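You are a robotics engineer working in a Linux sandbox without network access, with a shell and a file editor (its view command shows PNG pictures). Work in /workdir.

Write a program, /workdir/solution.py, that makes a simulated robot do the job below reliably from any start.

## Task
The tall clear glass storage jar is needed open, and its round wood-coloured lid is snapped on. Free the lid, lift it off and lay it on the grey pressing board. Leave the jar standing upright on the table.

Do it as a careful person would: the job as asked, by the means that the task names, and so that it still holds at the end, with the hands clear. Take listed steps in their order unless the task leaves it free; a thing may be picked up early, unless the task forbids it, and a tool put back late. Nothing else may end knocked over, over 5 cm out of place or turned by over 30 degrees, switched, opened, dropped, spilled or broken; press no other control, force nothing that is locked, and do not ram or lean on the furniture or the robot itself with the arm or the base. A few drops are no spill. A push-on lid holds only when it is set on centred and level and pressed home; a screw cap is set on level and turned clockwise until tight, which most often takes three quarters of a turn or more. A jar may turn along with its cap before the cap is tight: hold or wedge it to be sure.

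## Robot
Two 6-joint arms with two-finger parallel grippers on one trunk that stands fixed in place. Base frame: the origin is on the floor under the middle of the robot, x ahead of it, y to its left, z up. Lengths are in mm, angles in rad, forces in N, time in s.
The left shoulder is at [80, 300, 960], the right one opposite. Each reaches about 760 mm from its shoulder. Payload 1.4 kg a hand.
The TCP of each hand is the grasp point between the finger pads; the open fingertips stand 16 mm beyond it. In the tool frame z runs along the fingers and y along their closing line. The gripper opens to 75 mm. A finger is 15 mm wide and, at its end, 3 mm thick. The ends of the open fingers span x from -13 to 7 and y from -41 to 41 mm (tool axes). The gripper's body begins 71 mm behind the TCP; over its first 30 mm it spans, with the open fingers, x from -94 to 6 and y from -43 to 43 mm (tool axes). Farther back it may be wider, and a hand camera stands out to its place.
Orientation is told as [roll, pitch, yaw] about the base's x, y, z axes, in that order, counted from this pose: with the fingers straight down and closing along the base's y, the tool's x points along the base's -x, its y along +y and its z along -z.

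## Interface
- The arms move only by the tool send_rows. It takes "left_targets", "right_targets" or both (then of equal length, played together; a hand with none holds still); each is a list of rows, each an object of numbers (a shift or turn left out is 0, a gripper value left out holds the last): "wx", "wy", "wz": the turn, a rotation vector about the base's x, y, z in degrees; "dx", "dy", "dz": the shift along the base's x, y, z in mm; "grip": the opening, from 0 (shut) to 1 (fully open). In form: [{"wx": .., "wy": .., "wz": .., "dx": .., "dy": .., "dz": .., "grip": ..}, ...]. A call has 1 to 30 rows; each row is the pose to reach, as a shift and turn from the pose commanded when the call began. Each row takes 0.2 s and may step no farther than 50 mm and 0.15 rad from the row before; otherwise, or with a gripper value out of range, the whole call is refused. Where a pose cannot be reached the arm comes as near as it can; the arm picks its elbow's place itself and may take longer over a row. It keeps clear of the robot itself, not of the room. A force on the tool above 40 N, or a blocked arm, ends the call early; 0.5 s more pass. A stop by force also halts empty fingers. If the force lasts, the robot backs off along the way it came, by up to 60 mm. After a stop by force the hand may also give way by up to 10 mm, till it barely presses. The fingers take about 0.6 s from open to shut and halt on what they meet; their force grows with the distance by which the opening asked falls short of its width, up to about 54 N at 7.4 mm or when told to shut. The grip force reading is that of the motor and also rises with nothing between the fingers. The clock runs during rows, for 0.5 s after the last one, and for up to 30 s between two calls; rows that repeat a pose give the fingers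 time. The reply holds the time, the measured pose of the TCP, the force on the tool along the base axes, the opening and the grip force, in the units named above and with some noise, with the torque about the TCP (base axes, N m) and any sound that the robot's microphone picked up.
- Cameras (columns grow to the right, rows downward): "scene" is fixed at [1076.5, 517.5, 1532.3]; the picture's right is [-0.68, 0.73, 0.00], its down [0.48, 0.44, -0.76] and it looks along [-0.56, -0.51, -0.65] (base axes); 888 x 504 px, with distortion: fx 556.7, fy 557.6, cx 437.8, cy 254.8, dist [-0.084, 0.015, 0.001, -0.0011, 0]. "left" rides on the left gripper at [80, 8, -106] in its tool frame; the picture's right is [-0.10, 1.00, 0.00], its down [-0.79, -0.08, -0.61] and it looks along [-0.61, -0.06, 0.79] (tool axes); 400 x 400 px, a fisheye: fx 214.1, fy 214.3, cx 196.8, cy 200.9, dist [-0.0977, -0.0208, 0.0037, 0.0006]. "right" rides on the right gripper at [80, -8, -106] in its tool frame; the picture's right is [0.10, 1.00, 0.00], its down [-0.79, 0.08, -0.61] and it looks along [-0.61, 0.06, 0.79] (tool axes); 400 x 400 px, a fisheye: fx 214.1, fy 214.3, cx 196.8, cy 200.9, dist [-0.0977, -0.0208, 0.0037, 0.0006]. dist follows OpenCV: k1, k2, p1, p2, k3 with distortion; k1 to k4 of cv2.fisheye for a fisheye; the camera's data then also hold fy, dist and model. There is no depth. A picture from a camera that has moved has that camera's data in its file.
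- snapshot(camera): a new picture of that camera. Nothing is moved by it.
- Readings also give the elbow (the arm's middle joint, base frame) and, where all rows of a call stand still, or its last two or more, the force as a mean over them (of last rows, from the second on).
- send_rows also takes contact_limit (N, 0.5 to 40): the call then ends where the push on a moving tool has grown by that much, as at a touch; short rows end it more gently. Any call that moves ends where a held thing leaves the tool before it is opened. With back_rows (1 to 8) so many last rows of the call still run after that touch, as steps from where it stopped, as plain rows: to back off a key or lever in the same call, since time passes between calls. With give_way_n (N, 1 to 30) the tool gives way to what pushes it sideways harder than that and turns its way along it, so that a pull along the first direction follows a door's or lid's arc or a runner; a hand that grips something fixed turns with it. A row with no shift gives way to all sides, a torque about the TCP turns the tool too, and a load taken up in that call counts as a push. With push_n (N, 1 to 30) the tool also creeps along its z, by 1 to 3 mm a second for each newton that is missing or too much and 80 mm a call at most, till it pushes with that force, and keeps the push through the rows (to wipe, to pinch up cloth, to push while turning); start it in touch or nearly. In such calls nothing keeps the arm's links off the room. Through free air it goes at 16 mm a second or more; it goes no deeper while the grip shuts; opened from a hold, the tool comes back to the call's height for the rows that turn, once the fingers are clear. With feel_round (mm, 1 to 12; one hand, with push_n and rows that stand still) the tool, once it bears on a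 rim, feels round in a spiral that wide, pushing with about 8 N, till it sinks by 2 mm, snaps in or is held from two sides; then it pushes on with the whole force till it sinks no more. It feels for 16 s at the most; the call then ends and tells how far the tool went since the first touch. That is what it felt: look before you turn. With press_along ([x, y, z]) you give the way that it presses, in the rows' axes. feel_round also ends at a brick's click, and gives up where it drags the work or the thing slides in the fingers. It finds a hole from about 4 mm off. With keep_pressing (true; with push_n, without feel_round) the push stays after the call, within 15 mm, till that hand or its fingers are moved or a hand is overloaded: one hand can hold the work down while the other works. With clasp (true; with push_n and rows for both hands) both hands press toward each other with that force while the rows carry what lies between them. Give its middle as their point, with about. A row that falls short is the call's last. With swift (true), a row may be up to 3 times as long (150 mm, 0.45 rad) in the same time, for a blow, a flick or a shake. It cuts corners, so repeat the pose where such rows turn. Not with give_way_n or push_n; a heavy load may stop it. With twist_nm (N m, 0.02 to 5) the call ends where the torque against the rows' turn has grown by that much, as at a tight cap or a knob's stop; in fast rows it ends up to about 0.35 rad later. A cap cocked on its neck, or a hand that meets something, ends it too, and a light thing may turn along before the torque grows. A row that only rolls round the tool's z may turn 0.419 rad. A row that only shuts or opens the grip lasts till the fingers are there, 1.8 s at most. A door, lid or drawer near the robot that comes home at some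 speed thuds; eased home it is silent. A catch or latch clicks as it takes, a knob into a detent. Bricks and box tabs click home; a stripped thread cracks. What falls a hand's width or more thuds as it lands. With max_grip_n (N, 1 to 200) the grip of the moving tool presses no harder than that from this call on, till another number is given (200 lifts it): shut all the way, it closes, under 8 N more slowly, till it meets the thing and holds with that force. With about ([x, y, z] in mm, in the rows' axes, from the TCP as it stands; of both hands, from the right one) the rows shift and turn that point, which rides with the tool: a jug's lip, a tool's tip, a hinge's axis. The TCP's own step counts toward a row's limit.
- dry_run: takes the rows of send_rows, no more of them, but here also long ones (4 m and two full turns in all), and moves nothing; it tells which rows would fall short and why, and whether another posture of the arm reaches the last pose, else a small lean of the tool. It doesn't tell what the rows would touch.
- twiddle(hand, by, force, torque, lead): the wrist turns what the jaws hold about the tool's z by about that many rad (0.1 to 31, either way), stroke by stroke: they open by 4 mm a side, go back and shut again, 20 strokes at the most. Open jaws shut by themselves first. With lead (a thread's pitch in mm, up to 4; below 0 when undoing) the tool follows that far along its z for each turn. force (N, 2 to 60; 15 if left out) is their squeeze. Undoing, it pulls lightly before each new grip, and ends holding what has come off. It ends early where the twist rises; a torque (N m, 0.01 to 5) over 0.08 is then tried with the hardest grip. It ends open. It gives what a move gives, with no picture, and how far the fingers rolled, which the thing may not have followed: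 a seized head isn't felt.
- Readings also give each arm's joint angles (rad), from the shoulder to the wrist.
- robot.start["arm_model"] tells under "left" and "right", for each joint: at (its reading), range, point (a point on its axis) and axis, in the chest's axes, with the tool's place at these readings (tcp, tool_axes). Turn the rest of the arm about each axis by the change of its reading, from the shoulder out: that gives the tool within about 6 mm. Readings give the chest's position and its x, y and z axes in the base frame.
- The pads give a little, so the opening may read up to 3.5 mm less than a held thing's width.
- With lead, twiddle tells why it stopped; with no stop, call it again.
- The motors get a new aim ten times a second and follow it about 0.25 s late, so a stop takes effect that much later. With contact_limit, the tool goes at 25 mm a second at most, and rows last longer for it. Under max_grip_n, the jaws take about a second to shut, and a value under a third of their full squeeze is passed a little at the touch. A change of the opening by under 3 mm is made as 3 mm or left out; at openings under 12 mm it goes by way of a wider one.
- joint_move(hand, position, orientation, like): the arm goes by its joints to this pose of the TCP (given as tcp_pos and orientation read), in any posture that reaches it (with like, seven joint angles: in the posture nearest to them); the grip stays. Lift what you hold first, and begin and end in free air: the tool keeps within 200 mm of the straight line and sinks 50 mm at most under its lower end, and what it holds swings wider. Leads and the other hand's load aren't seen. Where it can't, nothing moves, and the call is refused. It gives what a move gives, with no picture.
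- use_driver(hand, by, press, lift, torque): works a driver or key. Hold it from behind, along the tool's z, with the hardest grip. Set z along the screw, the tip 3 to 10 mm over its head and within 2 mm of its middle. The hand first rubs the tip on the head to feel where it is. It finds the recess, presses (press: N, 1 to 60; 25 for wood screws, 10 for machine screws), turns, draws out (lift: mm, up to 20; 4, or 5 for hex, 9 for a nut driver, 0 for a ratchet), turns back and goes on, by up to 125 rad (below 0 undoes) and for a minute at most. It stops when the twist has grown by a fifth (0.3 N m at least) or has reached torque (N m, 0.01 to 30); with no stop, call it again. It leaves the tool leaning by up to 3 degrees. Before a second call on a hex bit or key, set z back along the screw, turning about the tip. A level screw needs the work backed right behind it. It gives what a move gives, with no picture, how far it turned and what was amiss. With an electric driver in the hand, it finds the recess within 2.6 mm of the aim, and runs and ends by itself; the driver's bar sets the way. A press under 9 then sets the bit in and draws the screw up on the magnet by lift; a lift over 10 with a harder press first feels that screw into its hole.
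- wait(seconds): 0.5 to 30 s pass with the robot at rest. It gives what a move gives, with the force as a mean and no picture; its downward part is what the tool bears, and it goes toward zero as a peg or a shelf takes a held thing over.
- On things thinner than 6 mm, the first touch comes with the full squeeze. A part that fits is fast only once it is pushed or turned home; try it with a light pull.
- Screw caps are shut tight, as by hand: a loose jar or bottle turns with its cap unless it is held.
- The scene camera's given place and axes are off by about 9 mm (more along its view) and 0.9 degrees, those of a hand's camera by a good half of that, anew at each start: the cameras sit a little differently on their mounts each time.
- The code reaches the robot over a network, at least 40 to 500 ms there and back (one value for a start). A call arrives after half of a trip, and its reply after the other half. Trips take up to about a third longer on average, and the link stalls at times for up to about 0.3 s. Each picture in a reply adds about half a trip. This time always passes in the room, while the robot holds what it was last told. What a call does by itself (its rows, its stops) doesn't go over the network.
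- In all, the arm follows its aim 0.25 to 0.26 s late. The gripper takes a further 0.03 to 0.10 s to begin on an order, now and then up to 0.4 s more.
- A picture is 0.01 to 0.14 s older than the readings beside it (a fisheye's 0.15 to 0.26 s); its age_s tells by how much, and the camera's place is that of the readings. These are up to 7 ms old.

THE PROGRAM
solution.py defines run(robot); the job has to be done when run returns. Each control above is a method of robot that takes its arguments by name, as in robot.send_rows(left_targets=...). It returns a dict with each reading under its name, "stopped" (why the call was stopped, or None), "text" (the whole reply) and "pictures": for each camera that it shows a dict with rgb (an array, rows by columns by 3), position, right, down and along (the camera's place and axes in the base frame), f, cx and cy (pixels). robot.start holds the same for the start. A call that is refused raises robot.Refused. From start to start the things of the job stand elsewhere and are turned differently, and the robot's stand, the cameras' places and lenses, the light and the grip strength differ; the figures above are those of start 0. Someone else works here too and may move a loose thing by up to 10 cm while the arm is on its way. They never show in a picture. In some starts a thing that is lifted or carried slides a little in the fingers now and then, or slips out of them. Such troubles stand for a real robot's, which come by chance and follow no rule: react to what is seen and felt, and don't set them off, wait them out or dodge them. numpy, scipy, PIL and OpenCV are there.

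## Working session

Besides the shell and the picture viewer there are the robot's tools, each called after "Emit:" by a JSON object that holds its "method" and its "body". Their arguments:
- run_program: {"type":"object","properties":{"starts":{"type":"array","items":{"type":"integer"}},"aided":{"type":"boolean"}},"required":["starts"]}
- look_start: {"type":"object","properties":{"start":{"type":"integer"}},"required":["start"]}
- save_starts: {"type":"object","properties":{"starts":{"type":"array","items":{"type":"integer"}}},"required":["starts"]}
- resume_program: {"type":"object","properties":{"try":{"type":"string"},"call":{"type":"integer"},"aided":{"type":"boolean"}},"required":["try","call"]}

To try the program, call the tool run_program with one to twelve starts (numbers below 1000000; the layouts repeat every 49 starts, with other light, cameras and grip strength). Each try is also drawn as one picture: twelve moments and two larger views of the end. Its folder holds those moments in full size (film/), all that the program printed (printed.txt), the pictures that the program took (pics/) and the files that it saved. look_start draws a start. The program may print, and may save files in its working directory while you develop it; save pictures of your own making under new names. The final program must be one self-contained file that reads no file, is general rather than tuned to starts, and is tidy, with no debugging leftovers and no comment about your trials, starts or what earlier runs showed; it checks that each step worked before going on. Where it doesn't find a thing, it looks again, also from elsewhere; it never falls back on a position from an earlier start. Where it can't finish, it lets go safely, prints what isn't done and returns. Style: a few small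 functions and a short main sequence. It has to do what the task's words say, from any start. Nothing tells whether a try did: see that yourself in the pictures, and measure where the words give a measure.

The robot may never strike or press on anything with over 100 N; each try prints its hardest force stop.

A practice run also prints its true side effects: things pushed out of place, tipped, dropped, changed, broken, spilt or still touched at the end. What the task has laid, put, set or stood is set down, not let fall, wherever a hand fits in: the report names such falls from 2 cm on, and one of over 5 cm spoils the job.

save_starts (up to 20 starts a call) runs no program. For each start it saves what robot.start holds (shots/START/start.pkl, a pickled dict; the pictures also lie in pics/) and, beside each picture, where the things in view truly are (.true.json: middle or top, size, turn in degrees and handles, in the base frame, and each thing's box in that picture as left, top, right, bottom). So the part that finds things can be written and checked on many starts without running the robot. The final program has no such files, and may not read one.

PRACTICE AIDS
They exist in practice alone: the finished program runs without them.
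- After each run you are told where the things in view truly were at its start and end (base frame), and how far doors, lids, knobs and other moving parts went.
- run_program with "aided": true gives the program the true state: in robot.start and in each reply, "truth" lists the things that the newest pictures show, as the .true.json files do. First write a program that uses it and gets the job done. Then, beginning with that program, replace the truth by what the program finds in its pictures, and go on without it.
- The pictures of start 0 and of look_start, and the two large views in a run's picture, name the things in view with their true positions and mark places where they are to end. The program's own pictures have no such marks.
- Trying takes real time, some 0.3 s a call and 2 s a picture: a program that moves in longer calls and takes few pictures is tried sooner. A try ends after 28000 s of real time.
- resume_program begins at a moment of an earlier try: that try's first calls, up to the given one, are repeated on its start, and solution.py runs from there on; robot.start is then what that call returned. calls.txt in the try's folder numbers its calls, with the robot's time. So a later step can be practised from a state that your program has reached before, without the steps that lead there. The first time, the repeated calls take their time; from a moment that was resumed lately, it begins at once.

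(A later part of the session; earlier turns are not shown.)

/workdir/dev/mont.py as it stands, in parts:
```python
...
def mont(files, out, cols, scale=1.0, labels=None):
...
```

View /workdir/dev/m0.png

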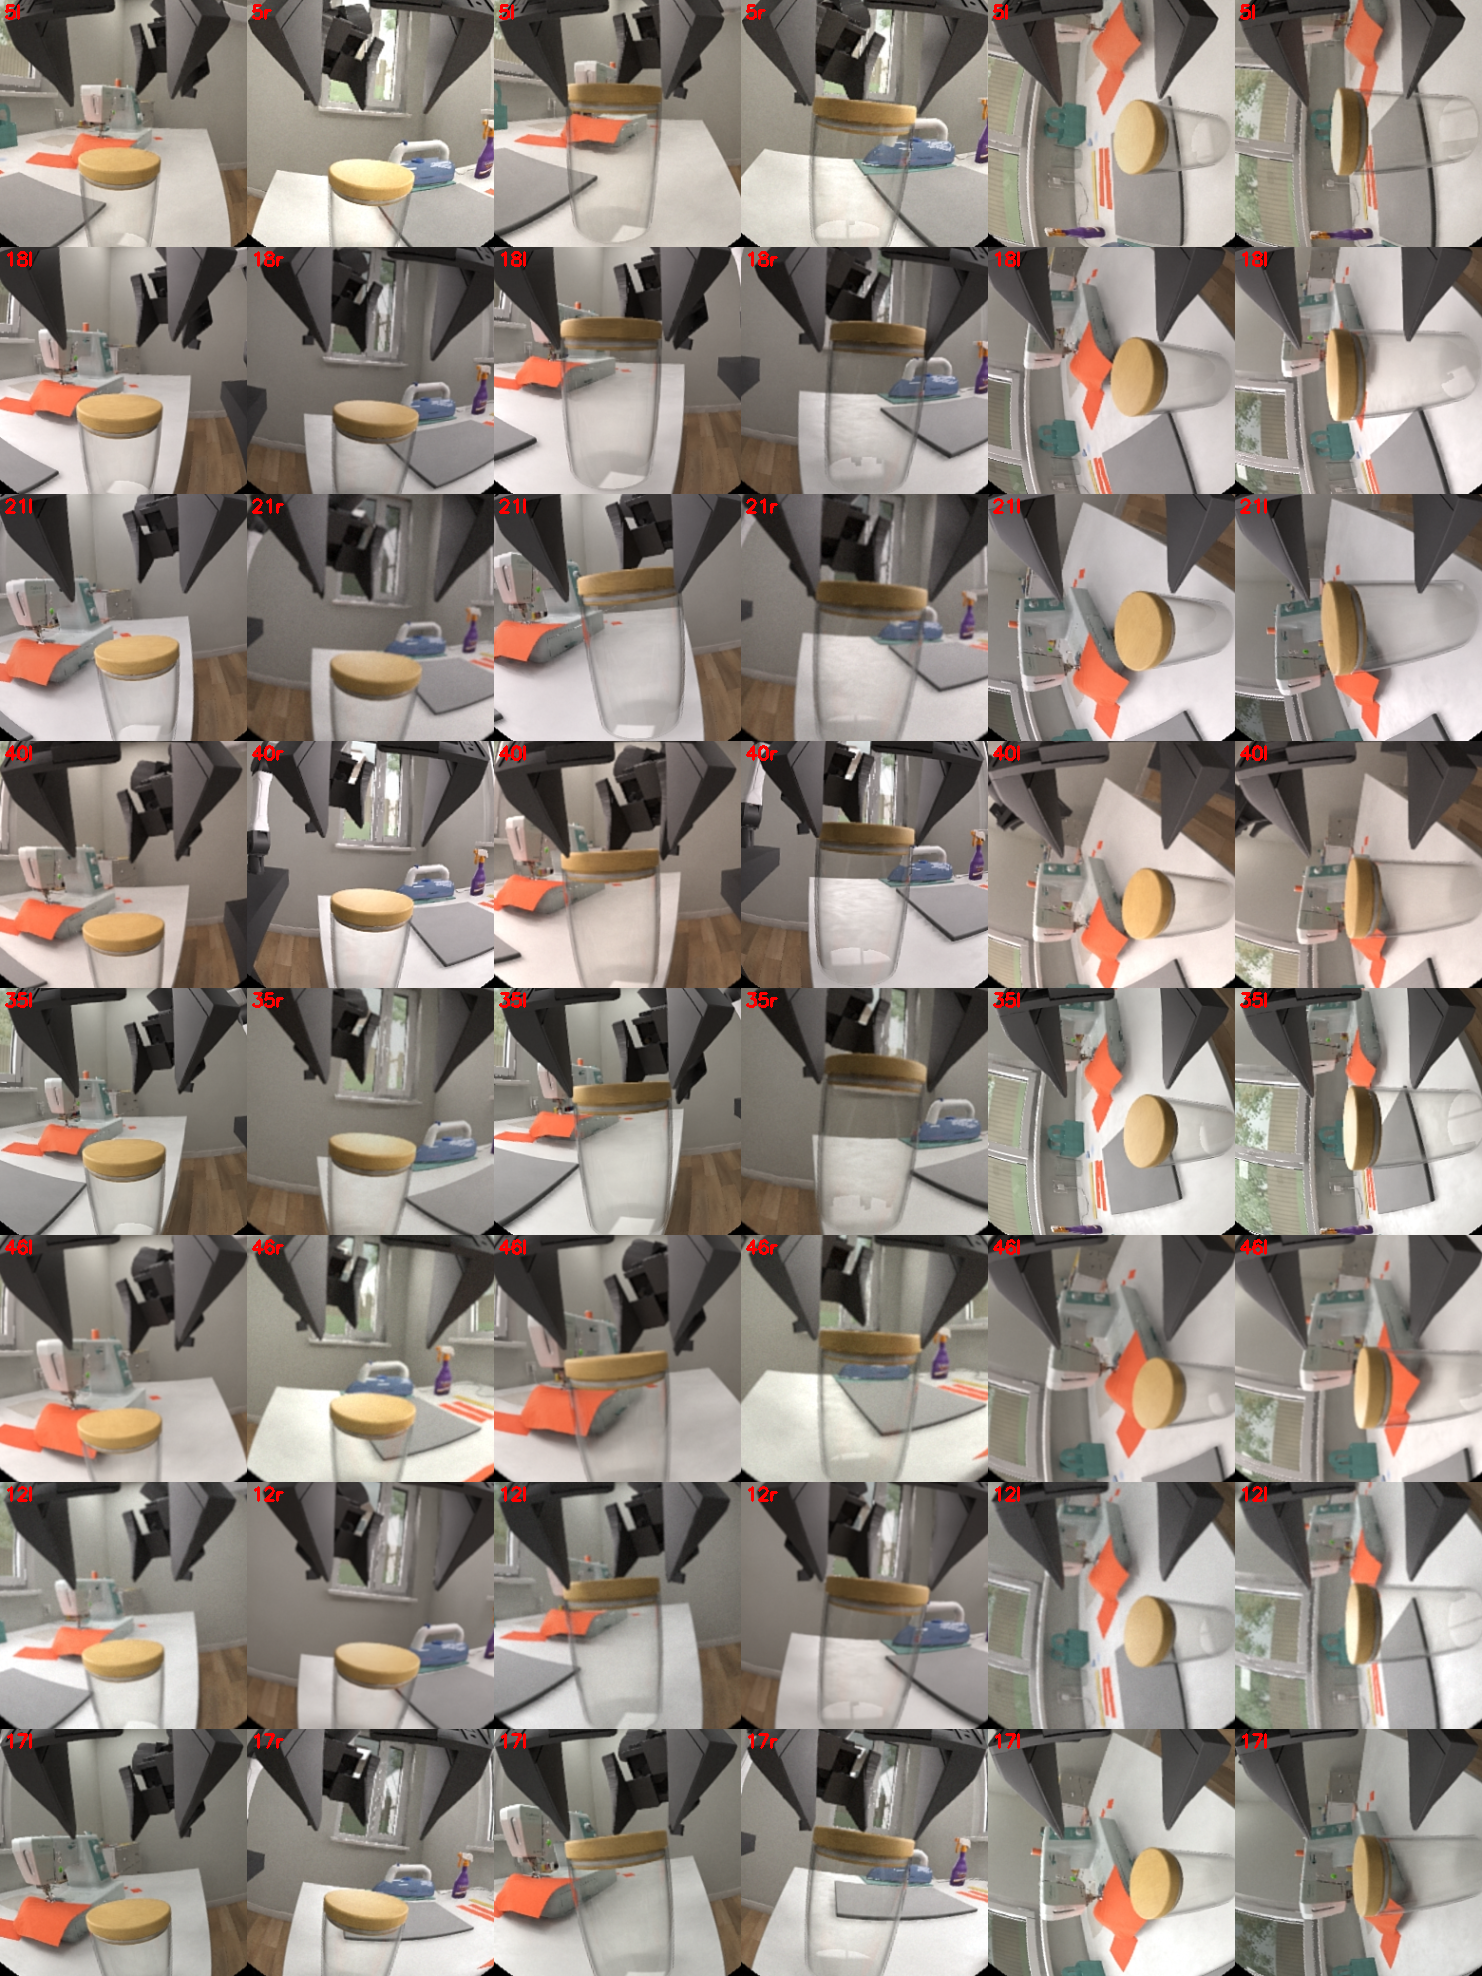

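```bash
cd /workdir; ls; ls dev runs; cat dev/lib.py; cat dev/e4.py; cat dev/cam.py; cat dev/kin.py
```

```text
dev
pics
runs
shots
solution.py
start0
dev:
cam.py
col.py
e1.py
e2.py
e3.py
e4.py
kin.py
lib.py
m0.png
m1.png
mont.py
reach.py
reach2.py
reach3.py
stiff.py
tips.py

runs:
004_start6
005_start6
006_start6
007_start12
007_start17
007_start18
007_start21
007_start35
007_start40
007_start46
007_start5
import numpy as np, cv2, pickle, time
from scipy.spatial.transform import Rotation as Rot
np.set_printoptions(precision=1,suppress=True,linewidth=170)
R0=np.diag([-1.,1,-1])
def frame(az,pitch,roll=0):
    a=np.radians(az);b=np.radians(pitch)
    z=np.array([np.cos(a)*np.cos(b),np.sin(a)*np.cos(b),-np.sin(b)])
    y=np.array([-np.sin(a),np.cos(a),0])
    return np.column_stack([np.cross(y,z),y,z])@Rot.from_euler('z',roll,degrees=True).as_matrix()
def hd(az): return np.array([np.cos(np.radians(az)),np.sin(np.radians(az)),0])
UP=np.array([0,0,1.])
class Bot:
    def __init__(s,robot):
        s.r=robot; s.last=robot.start; s.truth={}; s.log=[]; s.take(robot.start)
        s.cmd={h:s.pose(h) for h in ('left','right')}
    def take(s,rep):
        if 'clock' in rep: s.last=rep
        for t in rep.get('truth') or []:
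            s.truth[t['name']]=t
        s.log.append({k:v for k,v in rep.items()})
        return rep
    def pose(s,h):
        return np.array(s.last[h+'_tcp_pos'],float), Rot.from_euler('xyz',s.last[h+'_orientation']).as_matrix()@R0
    def show(s,tag=''):
        r=s.last
        print('##',tag,'t',r.get('clock'),'stopped:',r.get('stopped'),[ (k,r[k]) for k in r if 'sound' in k])
        for h in ('left','right'):
            p,R=s.pose(h)
            print('   ',h[0],p,'cmd-p',s.cmd[h][0]-p,'dR',np.degrees(Rot.from_matrix(s.cmd[h][1]@R.T).as_rotvec()),'F',r[h+'_force'],'T',r[h+'_ft_torque'],'w',r[h+'_gripper_width'],'gf',r[h+'_finger_force'])
        if s.truth:
            print('   ',[(t['name'][:5],t['centre'],t['tilt'],t['foot_top_z']) for t in s.truth.values() if t['name'] in('lid','glass storage jar')])
        for l in r['text'].split('\n'):
            if not l.startswith(('clock','left','right','chest')): print('    !!',l)
    def move(s,goals,step=40,turn=0.12,n=None,hold=0,**kw):
        """goals: hand -> (p,R,grip) ; None keeps"""
        d={}
        for h,g in goals.items():
            p,R=s.cmd[h]
            gp=p if g[0] is None else np.array(g[0],float); gR=R if g[1] is None else g[1]
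            d[h]=(gp-p,Rot.from_matrix(gR@R.T).as_rotvec(),g[2] if len(g)>2 else None)
        N=n or max(1,*[int(np.ceil(max(np.linalg.norm(a)/step,np.linalg.norm(b)/turn))) for a,b,_ in d.values()])
        done=0
        while done<N:
            k=min(N-done,30-hold); args={}
            for h,(a,b,g) in d.items():
                rows=[]
                for i in list(range(1,k+1))+[k]*hold:
                    x=a*i/N; w=np.degrees(b*i/N)
                    row=dict(dx=x[0],dy=x[1],dz=x[2],wx=w[0],wy=w[1],wz=w[2])
                    if g is not None: row['grip']=g
                    rows.append({q:float(v) for q,v in row.items()})
                args[h+'_targets']=rows
            rep=s.take(s.r.send_rows(**args,**kw))
            for h,(a,b,g) in d.items():
                p,R=s.cmd[h]
                s.cmd[h]=(p+a*k/N,Rot.from_rotvec(b*k/N).as_matrix()@R)
            done+=k
            s.log[-1]['cmd']=dict(s.cmd)
            if rep['stopped']:
                for h in d: s.cmd[h]=s.pose(h)
                break
        return rep
    def snap(s,cam):
        return s.take(s.r.snapshot(camera=cam))['pictures'][cam]
    def save(s): pickle.dump(s.log,open('log.pkl','wb'))
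TIP=np.array([7,0,15.])
def run(robot):
    b=Bot(robot)
    A={'left':-70,'right':70}
    def both(back,up,**kw):
        J=np.array(b.truth['lid']['centre']); J[2]=921
        g={}
        for h in A:
            R=frame(A[h],32); g[h]=(J-(33+back)*hd(A[h])+up*UP-R@TIP,R)
        b.move(g,**kw)
    b.move({h:(np.r_[b.pose(h)[0][:2],1025],None) for h in A})
    both(50,85); b.show('look')
    for c in ('left','right','scene'): b.snap(c)
    both(50,85)
    both(45,0); both(22,0,step=10); b.show('near')
    for c in ('left','right'): b.snap(c)
    both(50,0); both(70,100)
    b.move({'right':(np.array([300,-300,1050.]),frame(20,60))})
    J=np.array(b.truth['lid']['centre']); J[2]=927
    az=np.degrees(np.arctan2(J[1]-300,J[0]-60))+25
    b.move({'left':(J-110*hd(az)+[0,0,90],frame(az,25,90))}); b.show('pinch above')
    b.snap('left')
    b.move({'left':(J-110*hd(az)+[0,0,10],frame(az,12,90))}); b.show('pinch near')
    b.snap('left'); b.snap('scene')
    b.move({'left':(J-145*hd(az)+[0,0,10],frame(az,12,90))}); b.show('pinch back')
    b.save()
import numpy as np, cv2
def project(pic,P):
    P=np.atleast_2d(P).astype(float)
    A=np.array([pic['right'],pic['down'],pic['along']])
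    c=(P-np.array(pic['position']))@A.T
    k=pic['dist']
    if pic['model']=='fisheye':
        r=np.hypot(c[:,0],c[:,1]); th=np.arctan2(r,c[:,2])
        d=th*(1+k[0]*th**2+k[1]*th**4+k[2]*th**6+k[3]*th**8)/np.maximum(r,1e-9)
        x,y=c[:,0]*d,c[:,1]*d
    else:
        x,y=c[:,0]/c[:,2],c[:,1]/c[:,2]; r2=x*x+y*y
        d=1+k[0]*r2+k[1]*r2**2+k[4]*r2**3
        x,y=x*d+2*k[2]*x*y+k[3]*(r2+2*x*x), y*d+k[2]*(r2+2*y*y)+2*k[3]*x*y
    return np.c_[pic['f']*x+pic['cx'],pic['fy']*y+pic['cy']]
import pickle, numpy as np
from scipy.spatial.transform import Rotation as Rot
from scipy.optimize import least_squares
S=pickle.load(open('/workdir/shots/0/start.pkl','rb'))
R0=np.diag([-1.,1,-1])
class Arm:
    def __init__(s,side,start=S):
        m=start['arm_model'][side]; s.m=m
        s.idx=[0,1,3,4,5,6]
        s.at=np.array(m['at'])[s.idx]; s.ax=np.array(m['axis'])[s.idx]; s.ax/=np.linalg.norm(s.ax,axis=1)[:,None]
        s.pt=np.array(m['point'])[s.idx]+[0,0,960]
        s.rng=np.array(m['range'])[s.idx]
        s.tcp=np.array(m['tcp'])+[0,0,960]; s.R=np.array(m['tool_axes']).T
    def fk(s,q,full=False):
        R=np.eye(3); t=np.zeros(3); pts=[];axs=[]
        for a,p,d in zip(s.ax,s.pt,q-s.at):
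            pts.append(R@p+t); axs.append(R@a)
            r=Rot.from_rotvec(a*d).as_matrix()
            t=t+R@(p-r@p); R=R@r
        if full: return R@s.tcp+t,R@s.R,np.array(pts),np.array(axs)
        return R@s.tcp+t,R@s.R
    def jac(s,q):
        p,R,pts,axs=s.fk(q,True)
        return np.vstack([np.cross(axs,p-pts).T,axs.T])
    def ik(s,p,R,q0=None):
        q=s.at.copy() if q0 is None else q0.copy()
        for i in range(100):
            P,Q,pts,axs=s.fk(q,True)
            e=np.r_[p-P,200*Rot.from_matrix(R@Q.T).as_rotvec()]
            if np.linalg.norm(e)<0.3: break
            J=np.vstack([np.cross(axs,P-pts).T,200*axs.T])
            d=np.linalg.solve(J.T@J+100*np.eye(6),J.T@e)
            d*=min(1,0.3/np.abs(d).max())
            q=np.clip(q+d,s.rng[:,0],s.rng[:,1])
        return q,np.linalg.norm(e)
def frame(az,pitch,flip=False):
    """fingers point along azimuth az (deg), pitched down by pitch (deg); closing line level; tool x down/back"""
    a=np.radians(az);b=np.radians(pitch)
    z=np.array([np.cos(a)*np.cos(b),np.sin(a)*np.cos(b),-np.sin(b)])
    y=np.array([-np.sin(a),np.cos(a),0])
    if flip:y=-y
    return np.column_stack([np.cross(y,z),y,z])
```

```bash
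cd /workdir; cat dev/mont.py dev/tips.py dev/col.py; cat dev/e3.py; cat shots/0/pics/000_scene.true.json | head -120
```

```text
import sys, cv2, numpy as np
def mont(files, out, cols, scale=1.0, labels=None):
    ims=[cv2.imread(f) if isinstance(f,str) else f for f in files]
    ims=[cv2.resize(i,None,fx=scale,fy=scale,interpolation=cv2.INTER_AREA if scale<1 else cv2.INTER_CUBIC) for i in ims]
    h=max(i.shape[0] for i in ims); w=max(i.shape[1] for i in ims)
    rows=(len(ims)+cols-1)//cols
    M=np.zeros((rows*h,cols*w,3),np.uint8)
    for k,i in enumerate(ims):
        i=i.copy()
        if labels: cv2.putText(i,str(labels[k]),(4,18),cv2.FONT_HERSHEY_SIMPLEX,0.6,(0,0,255),2)
        M[k//cols*h:k//cols*h+i.shape[0],k%cols*w:k%cols*w+i.shape[1]]=i
    cv2.imwrite(out,M)
import sys; sys.path.insert(0,'/workdir/dev')
import pickle,json,numpy as np,cv2
from cam import project
from mont import mont
from scipy.optimize import least_squares
from scipy.spatial.transform import Rotation as Rot
np.set_printoptions(precision=1,suppress=True,linewidth=170)
R0=np.diag([-1.,1,-1])
ims=[];out=[]
for i in range(0,49):
    d=pickle.load(open(f'shots/{i}/start.pkl','rb'))
    for h in ('left','right'):
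        q=d['pictures'][h]; R=Rot.from_euler('xyz',d[h+'_orientation']).as_matrix()@R0; p=np.array(d[h+'_tcp_pos'])
        T=np.array([[7,-38,16],[7,38,16.]])
        uv=project(q,p+T@R.T)
        g=cv2.GaussianBlur(q['rgb'].max(2),(0,0),0.6).astype(float)
        got=[]
        for u,v in uv.round().astype(int):
            w=g[v-25:v+35,u-25:u+26]
            dark=np.percentile(w[-8:],15); bg=np.median(w[:10])
            m=(w<(dark+bg)/2).astype(np.uint8)
            n,lab,st,_=cv2.connectedComponentsWithStats(m)
            k=np.bincount(lab[-1][lab[-1]>0]).argmax()
            r,c=np.nonzero(lab==k); top=r.min()
            got.append([c[r<=top+1].mean()+u-25,top+v-25])
        got=np.array(got)
        s=least_squares(lambda x:(project(q,p+(T+x)@R.T)-got).ravel(),np.zeros(3))
        out.append(np.r_[s.x,s.fun])
        im=cv2.resize(q['rgb'][150:230,110:290,::-1],None,fx=2,fy=2,interpolation=cv2.INTER_CUBIC)
        for a in got: cv2.circle(im,tuple(((a-[110,150])*2+.5).round().astype(int)),2,(0,0,255),-1)
        for a in uv: cv2.circle(im,tuple(((a-[110,150])*2+.5).round().astype(int)),2,(0,255,0),-1)
        ims.append(im)
out=np.array(out); print(out[:20]); print(np.median(out,0),out.mean(0),out.std(0),np.abs(out).max(0))
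mont(ims[:50],'dev/m0.png',5)
import sys; sys.path.insert(0,'/workdir/dev')
import pickle,json,numpy as np,cv2
from cam import project
from scipy.spatial.transform import Rotation as Rot
np.set_printoptions(precision=2,suppress=True,linewidth=170)
R0=np.diag([-1.,1,-1])
for i in range(0,49):
    d=pickle.load(open(f'shots/{i}/start.pkl','rb'))
    t={x['name']:x for x in json.load(open(f'shots/{i}/pics/000_scene.true.json'))['things']}
    p=d['pictures']['scene']; b=t['lid']['box']; rgb=p['rgb'].astype(float)
    cx=(b[0]+b[2])//2; cy=int(b[1]*.6+b[3]*.4)
    lid=np.median(rgb[cy-3:cy+4,cx-6:cx+7].reshape(-1,3),0)
    L=np.array(t['lid']['centre'])+[0,0,12.5]
    e=project(p,L)[0]-[cx,cy]
    u,v=project(p,np.array(t['pressing board']['top'])+[-60,-60,0])[0].astype(int)
    bd=np.median(rgb[v-3:v+4,u-6:u+7].reshape(-1,3),0)
    g=rgb.min(2); w=np.median(rgb[g>=np.percentile(g,80)],0)
    s=''
    for h in ('left','right'):
        q=d['pictures'][h]; R=Rot.from_euler('xyz',d[h+'_orientation']).as_matrix()@R0
        s+=' cam'+str(np.round(R.T@(q['position']-d[h+'_tcp_pos']),1))+' f%d'%q['f']
    print(i,'lid',lid,'wb',lid/w,'board',bd/w,'white',w,e.round(),s)
def run(robot):
    b=Bot(robot); b.show('start')
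    J=np.array(b.truth['lid']['centre']); J[2]=0
    A={'left':-90,'right':90}
    off={h:np.zeros(3) for h in A}
    def both(d,z,**kw):
        b.move({h:(J-d*hd(A[h])+[0,0,z]+off[h],frame(A[h],20)) for h in A},**kw)
    b.move({'left':(J+[0,150,1020],frame(-80,40)),'right':(J+[0,-150,1020],frame(80,40))})
    both(100,924); b.show('beside')
    both(55,924,step=10); b.show('near')
    for c in ('left','right'): b.snap(c)
    for d in (40,30,20):
        both(d,924,step=3,hold=2); b.show('in %d'%d)
        for c in ('left','right'): b.snap(c)
    b.snap('scene')
    for z in (935,945,955,965,975):
        both(20,z,step=3,hold=2); b.snap('left'); b.show('up %d'%z)
    for c in ('right','scene'): b.snap(c)
    for z in (945,924):
        both(20,z,step=3,hold=2); b.snap('left'); b.show('down %d'%z)
    b.save()
{"time_s": 0.0, "things": [{"name": "glass storage jar", "centre": [469.0, -134.0, 832.0], "size": [100.0, 100.0, 164.0], "yaw": 67.0, "tilt": 0, "foot_top_z": [750.0, 914.0], "box": [381, 191, 432, 268]}, {"name": "pressing board", "top": [803.0, 134.0, 761.0], "size": [370.0, 290.0], "yaw": 82.0}, {"name": "lid", "centre": [469.0, -134.0, 917.0], "size": [100.0, 100.0, 25.0], "yaw": 67.0, "tilt": 0, "foot_top_z": [904.0, 930.0], "box": [380, 169, 432, 207]}]}
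```

View /workdir/start0/pics/000_scene.png

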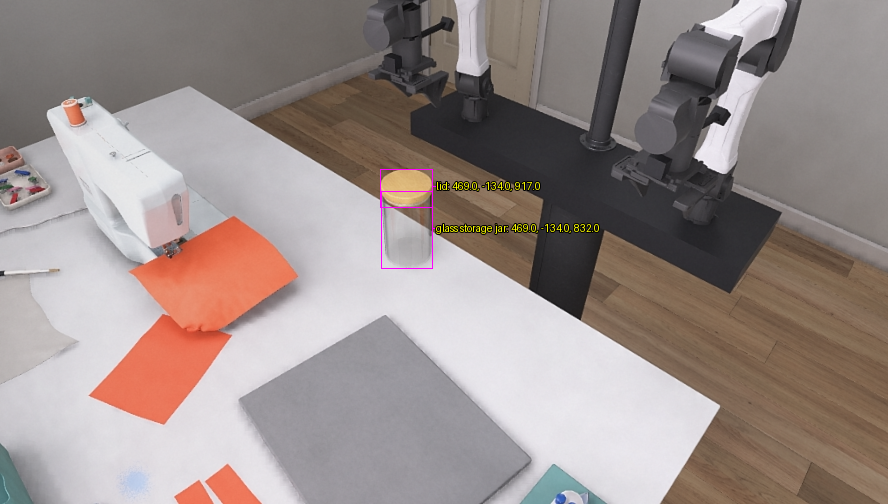

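```bash
cd /workdir; cat runs/006_start6/printed.txt | cut -c1-220; ls runs/006_start6 runs/006_start6/film runs/006_start6/pics
```

```text
## start t 0.0 stopped: None []
    l [ 251.7  108.1 1025.4] cmd-p [0. 0. 0.] dR [0. 0. 0.] F [0.9, 0.0, 0.0] T [-0.01, -0.02, 0.0] w 75.0 gf 0.0
    r [ 259.6  -80.5 1025.5] cmd-p [0. 0. 0.] dR [0. 0. 0.] F [0.2, -0.6, 0.2] T [0.0, 0.03, 0.0] w 75.0 gf 0.1
    [('glass', [441.0, 7.0, 832.0], 0, [750.0, 914.0]), ('lid', [441.0, 7.0, 917.0], 0, [904.0, 930.0])]
## beside t 5.1 stopped: None []
    l [442.7 109.3 929. ] cmd-p [-1.7 -2.3 -5. ] dR [-0.5  0.6 -0.6] F [1.3, 1.8, 1.9] T [0.08, 0.05, -0.01] w 75.0 gf 0.0
    r [440.3 -93.9 929.6] cmd-p [ 0.7  0.9 -5.6] dR [0.3 0.5 0.4] F [1.6, -1.6, 1.9] T [-0.11, 0.05, -0.05] w 75.0 gf 0.0
    [('glass', [441.0, 7.0, 832.0], 0, [750.0, 914.0]), ('lid', [441.0, 7.0, 917.0], 0, [904.0, 930.0])]
## near t 6.9 stopped: None []
    l [442.   61.8 929.3] cmd-p [-1.   0.2 -5.3] dR [0.5 0.3 0.2] F [1.0, 0.6, 1.8] T [-0.06, 0.01, -0.05] w 75.0 gf 0.0
    r [442.6 -48.5 929.6] cmd-p [-1.6  0.5 -5.6] dR [-0.5  0.6 -0.1] F [1.6, -1.4, 0.7] T [0.02, 0.02, 0.08] w 75.0 gf 0.1
    [('glass', [441.0, 7.0, 832.0], 0, [750.0, 914.0]), ('lid', [441.0, 7.0, 917.0], 0, [904.0, 930.0])]
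## in 40 t 9.9 stopped: None []
    l [441.8  51.6 928.6] cmd-p [-0.8 -4.6 -4.6] dR [ 0.4 -0.3 -0.2] F [-0.8, 3.0, 2.6] T [-0.04, 0.01, -0.07] w 75.0 gf 0.0
    r [442.1 -37.4 930.1] cmd-p [-1.1  4.4 -6.1] dR [-0.5  0.2  0.1] F [-1.3, -2.7, 1.4] T [0.03, -0.01, 0.08] w 75.0 gf 0.0
    [('glass', [441.0, 7.0, 832.0], 0, [750.0, 914.0]), ('lid', [441.0, 6.0, 917.0], 0, [904.0, 930.0])]
## in 30 t 12.6 stopped: None []
    l [444.3  50.3 928.4] cmd-p [ -3.3 -13.3  -4.4] dR [-0.  -1.3 -1.6] F [0.5, 8.0, 4.1] T [-0.1, 0.15, -0.14] w 75.0 gf 0.3
    r [444.4 -36.9 929.2] cmd-p [-3.4 13.9 -5.2] dR [ 0.1 -1.   1.6] F [-2.9, -8.1, 2.6] T [0.06, 0.01, 0.15] w 75.0 gf 0.0
    [('glass', [443.0, 6.0, 833.0], 1, [749.0, 916.0]), ('lid', [445.0, 6.0, 918.0], 1, [904.0, 932.0])]
## in 20 t 15.3 stopped: None []
    l [449.5  49.2 928. ] cmd-p [ -8.5 -22.2  -4. ] dR [-0.7 -1.2 -3.1] F [-1.3, 12.1, 3.9] T [-0.1, 0.12, -0.27] w 75.0 gf 0.1
    r [449.3 -36.2 927.9] cmd-p [-8.3 23.2 -3.9] dR [ 0.7 -1.   3.3] F [-2.2, -11.7, 3.9] T [0.16, 0.08, 0.29] w 75.0 gf 0.1
    [('glass', [450.0, 6.0, 833.0], 1, [749.0, 916.0]), ('lid', [452.0, 6.0, 918.0], 1, [904.0, 932.0])]
## up 935 t 18.5 stopped: None []
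    l [449.3  49.3 928.5] cmd-p [ -8.3 -22.3   6.5] dR [-1.1 -1.4 -3.2] F [-2.3, 9.9, 0.2] T [-0.19, -0.11, -0.17] w 75.0 gf 0.6
    r [449.2 -36.3 928.2] cmd-p [-8.2 23.3  6.8] dR [ 1.4 -1.5  3.4] F [-4.0, -10.5, -0.1] T [0.13, -0.15, 0.21] w 75.0 gf 0.2
    [('glass', [450.0, 6.0, 833.0], 1, [749.0, 916.0]), ('lid', [452.0, 6.0, 918.0], 1, [904.0, 932.0])]
## up 945 t 20.8 stopped: None []
    l [449.6  49.1 929.3] cmd-p [ -8.6 -22.1  15.7] dR [-2.4 -1.8 -3.7] F [-0.6, 8.9, -2.2] T [-0.09, -0.17, -0.26] w 75.0 gf 0.2
    r [449.5 -36.6 929.1] cmd-p [-8.5 23.6 15.9] dR [ 2.4 -1.9  3.8] F [-0.5, -9.2, -1.8] T [0.15, -0.1, 0.26] w 75.0 gf 0.3
    [('glass', [451.0, 6.0, 833.0], 1, [749.0, 917.0]), ('lid', [453.0, 6.0, 918.0], 1, [904.0, 932.0])]
## up 955 t 23.1 stopped: None []
    l [446.4  50.1 931.5] cmd-p [ -5.4 -23.1  23.5] dR [-3.3 -3.2 -3.9] F [-0.1, 7.8, -3.8] T [-0.14, -0.06, -0.18] w 75.0 gf 0.4
    r [447.2 -35.8 935.1] cmd-p [-6.2 22.8 19.9] dR [ 2.8 -2.8  3.8] F [-1.1, -8.4, -1.9] T [0.07, 0.01, 0.14] w 75.0 gf 0.0
    [('glass', [449.0, 6.0, 832.0], 0, [750.0, 914.0]), ('lid', [450.0, 7.0, 922.0], 5, [905.0, 939.0])]
    !! heard: pop
## up 965 t 25.5 stopped: None []
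    l [447.5  51.3 935.9] cmd-p [ -6.5 -24.3  29.1] dR [-4.4 -3.7 -4.7] F [-0.5, 7.0, -4.5] T [-0.11, -0.05, -0.17] w 75.0 gf 0.2
    r [450.1 -31.  954.4] cmd-p [-9.1 18.  10.6] dR [ 1.8 -1.1  3.3] F [-0.5, -7.3, -0.8] T [-0.03, -0.07, 0.04] w 75.0 gf 0.3
    [('glass', [449.0, 6.0, 832.0], 0, [750.0, 914.0]), ('lid', [452.0, 7.0, 934.0], 19, [900.0, 967.0])]
## up 975 t 27.9 stopped: None []
    l [447.3  51.1 944.1] cmd-p [ -6.3 -24.1  30.9] dR [-4.6 -3.8 -4.8] F [0.2, 6.8, -4.3] T [-0.09, -0.02, -0.05] w 75.0 gf 0.2
    r [450.4 -30.6 964.9] cmd-p [-9.4 17.6 10.1] dR [ 1.8 -0.9  3.2] F [-1.0, -7.3, -0.5] T [-0.01, -0.13, 0.0] w 75.0 gf 0.1
    [('glass', [449.0, 6.0, 832.0], 0, [750.0, 914.0]), ('lid', [452.0, 7.0, 943.0], 21, [908.0, 979.0])]
## down 945 t 32.2 stopped: None []
    l [450.1  50.9 933.6] cmd-p [ -9.1 -23.9  11.4] dR [-4.3 -2.1 -5. ] F [-0.6, 7.3, 1.4] T [0.13, 0.11, 0.06] w 75.0 gf 0.0
    r [452.8 -30.6 952.8] cmd-p [-11.8  17.6  -7.8] dR [1.2 0.3 3.3] F [-1.1, -8.3, 4.2] T [-0.02, 0.05, 0.02] w 75.0 gf 0.0
    [('glass', [449.0, 6.0, 832.0], 0, [750.0, 914.0]), ('lid', [455.0, 7.0, 933.0], 20, [898.0, 968.0])]
## down 924 t 35.2 stopped: None []
    l [456.7  51.8 930.3] cmd-p [-15.7 -24.8  -6.3] dR [-2.4 -0.1 -4.9] F [-1.0, 10.9, 6.2] T [0.11, 0.18, 0.11] w 75.0 gf 0.3
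    r [457.9 -31.9 940.5] cmd-p [-16.9  18.9 -16.5] dR [0.4 1.9 3.7] F [-0.9, -9.1, 7.1] T [0.05, 0.01, 0.02] w 75.0 gf 1.0
    [('glass', [454.0, 8.0, 834.0], 3, [748.0, 920.0]), ('lid', [462.0, 8.0, 926.0], 10, [902.0, 951.0])]
runs/006_start6:
calls.txt
film
film.png
log.pkl
pics
printed.txt
solution.py

runs/006_start6/film:
00_0s.png
01_5s.png
02_11s.png
03_11s.png
04_16s.png
05_16s.png
06_23s.png
07_29s.png
08_29s.png
09_29s.png
10_35s.png
11_36s.png

runs/006_start6/pics:
000_left.json
000_left.png
000_right.json
000_right.png
000_scene.json
000_scene.png
005_left.json
005_left.png
006_right.json
006_right.png
008_left.json
008_left.png
009_right.json
009_right.png
012_left.json
012_left.png
013_right.json
013_right.png
015_left.json
015_left.png
017_right.json
017_right.png
018_scene.json
018_scene.png
020_left.json
020_left.png
022_left.json
022_left.png
025_left.json
025_left.png
027_left.json
027_left.png
029_left.json
029_left.png
030_right.json
030_right.png
032_scene.json
032_scene.png
034_left.json
034_left.png
037_left.json
037_left.png
```

```bash
cd /workdir; cat runs/007_start5/printed.txt | cut -c1-220; cat dev/stiff.py; nproc; free -g
```

```text
## look t 4.4 stopped: None []
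    l [ 541.8  195.7 1021.2] cmd-p [ 1.7  1.8 -1.3] dR [-0.3  0.3 -0.2] F [1.0, -0.2, 0.4] T [0.02, 0.05, 0.07] w 75.0 gf 0.1
    r [ 540.2   24.2 1021.2] cmd-p [ 3.3  0.3 -1.3] dR [ 0.1 -0.1  0.2] F [-11.7, -5.0, -4.4] T [-0.03, -0.02, -0.06] w 75.0 gf 0.1
    [('glass', [575.0, 111.0, 832.0], 0, [750.0, 914.0]), ('lid', [575.0, 111.0, 917.0], 0, [904.0, 930.0])]
## near t 9.9 stopped: None []
    l [549.1 171.1 937. ] cmd-p [ 4.   0.1 -2.1] dR [ 0.3 -0.2  0.2] F [-6.3, 1.4, -0.5] T [-0.05, 0.02, -0.06] w 75.0 gf 0.1
    r [553.6  49.1 940.7] cmd-p [-0.5  1.7 -5.8] dR [-0.5  0.6 -0.3] F [-11.4, -6.3, -2.0] T [0.11, -0.08, 0.09] w 75.0 gf 0.1
    [('glass', [575.0, 111.0, 832.0], 0, [750.0, 914.0]), ('lid', [575.0, 111.0, 917.0], 0, [904.0, 930.0])]
## pinch above t 19.6 stopped: None []
    l [ 467.   101.4 1022. ] cmd-p [-1.6  0.3 -5. ] dR [ 0.8 -0.1  0. ] F [0.2, 0.3, 1.7] T [-0.02, 0.08, -0.07] w 75.0 gf 0.1
    r [ 305.5 -298.7 1054.2] cmd-p [-5.5 -1.3 -4.2] dR [ 0.   0.6 -0.2] F [2.1, 1.0, 1.6] T [0.0, -0.07, 0.04] w 75.0 gf 0.1
    [('glass', [575.0, 111.0, 832.0], 0, [750.0, 914.0]), ('lid', [575.0, 111.0, 917.0], 0, [904.0, 930.0])]
## pinch near t 21.4 stopped: None []
    l [468.9 100.9 940.8] cmd-p [-3.5  0.8 -3.8] dR [0.9 0.3 0. ] F [1.2, -0.4, 2.4] T [0.02, 0.1, -0.09] w 75.0 gf 0.1
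    r [ 305.4 -298.7 1054.1] cmd-p [-5.4 -1.3 -4.1] dR [ 0.   0.5 -0.1] F [1.1, 0.9, 1.7] T [-0.01, -0.04, 0.01] w 75.0 gf 0.1
    [('glass', [575.0, 111.0, 832.0], 0, [750.0, 914.0]), ('lid', [575.0, 111.0, 917.0], 0, [904.0, 930.0])]
## pinch back t 23.4 stopped: None []
    l [434.   98.8 933. ] cmd-p [-3.5 -0.1  4. ] dR [-0.7 -0.8  0.2] F [3.5, -2.5, -3.0] T [0.09, 0.07, -0.1] w 75.0 gf 0.0
    r [ 305.4 -298.7 1054.1] cmd-p [-5.4 -1.3 -4.1] dR [ 0.   0.5 -0.1] F [0.8, 0.0, 1.2] T [0.02, -0.04, 0.04] w 75.0 gf 0.0
    [('glass', [575.0, 111.0, 832.0], 0, [750.0, 914.0]), ('lid', [575.0, 111.0, 917.0], 0, [904.0, 930.0])]
import sys; sys.path.insert(0,'/workdir/dev')
from kin import *
np.set_printoptions(precision=3,suppress=True,linewidth=170)
log=pickle.load(open(sys.argv[1],'rb'))
for h in ('left','right'):
    A=Arm(h,log[0]); D=[];T=[]
    for r in log:
        if 'cmd' not in r: continue
        q=np.array(r[h+'_joint angles'])[A.idx]
        p,R=A.fk(q)
        qc,e=A.ik(*r['cmd'][h],q)
        J=A.jac(q); J[:3]/=1000
        tau=-J.T@np.r_[r[h+'_force'],r[h+'_ft_torque']]
        print(h[0],'fkerr',np.round(p-r[h+'_tcp_pos'],1),'dq',qc-q,'tau',np.round(tau,2))
        D.append(qc-q);T.append(tau)
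    D=np.array(D);T=np.array(T)
    print([np.round(np.polyfit(D[:,j],T[:,j],1),2) for j in range(6)])
2
               total        used        free      shared  buff/cache   available
Mem:               3           0           3           0           0           3
Swap:              0           0           0
```

```bash
cd /workdir; ls runs/007_start5/pics; cat > /tmp/v.py <<'E'
import sys; sys.path.insert(0,'dev')
from mont import mont
import glob
fs=[]
for s in (5,18,21,40):
    f=sorted(glob.glob(f'runs/007_start{s}/pics/*_[lr]*.png'))[2:]
    fs+=[f[0],f[2],f[3],f[5]]
mont(fs,'dev/m0.png',4)
E
python3 /tmp/v.py
```

```text
000_left.json
000_left.png
000_right.json
000_right.png
000_scene.json
000_scene.png
003_left.json
003_left.png
004_right.json
004_right.png
006_scene.json
006_scene.png
010_left.json
010_left.png
011_right.json
011_right.png
018_left.json
018_left.png
021_left.json
021_left.png
022_scene.json
022_scene.png
```

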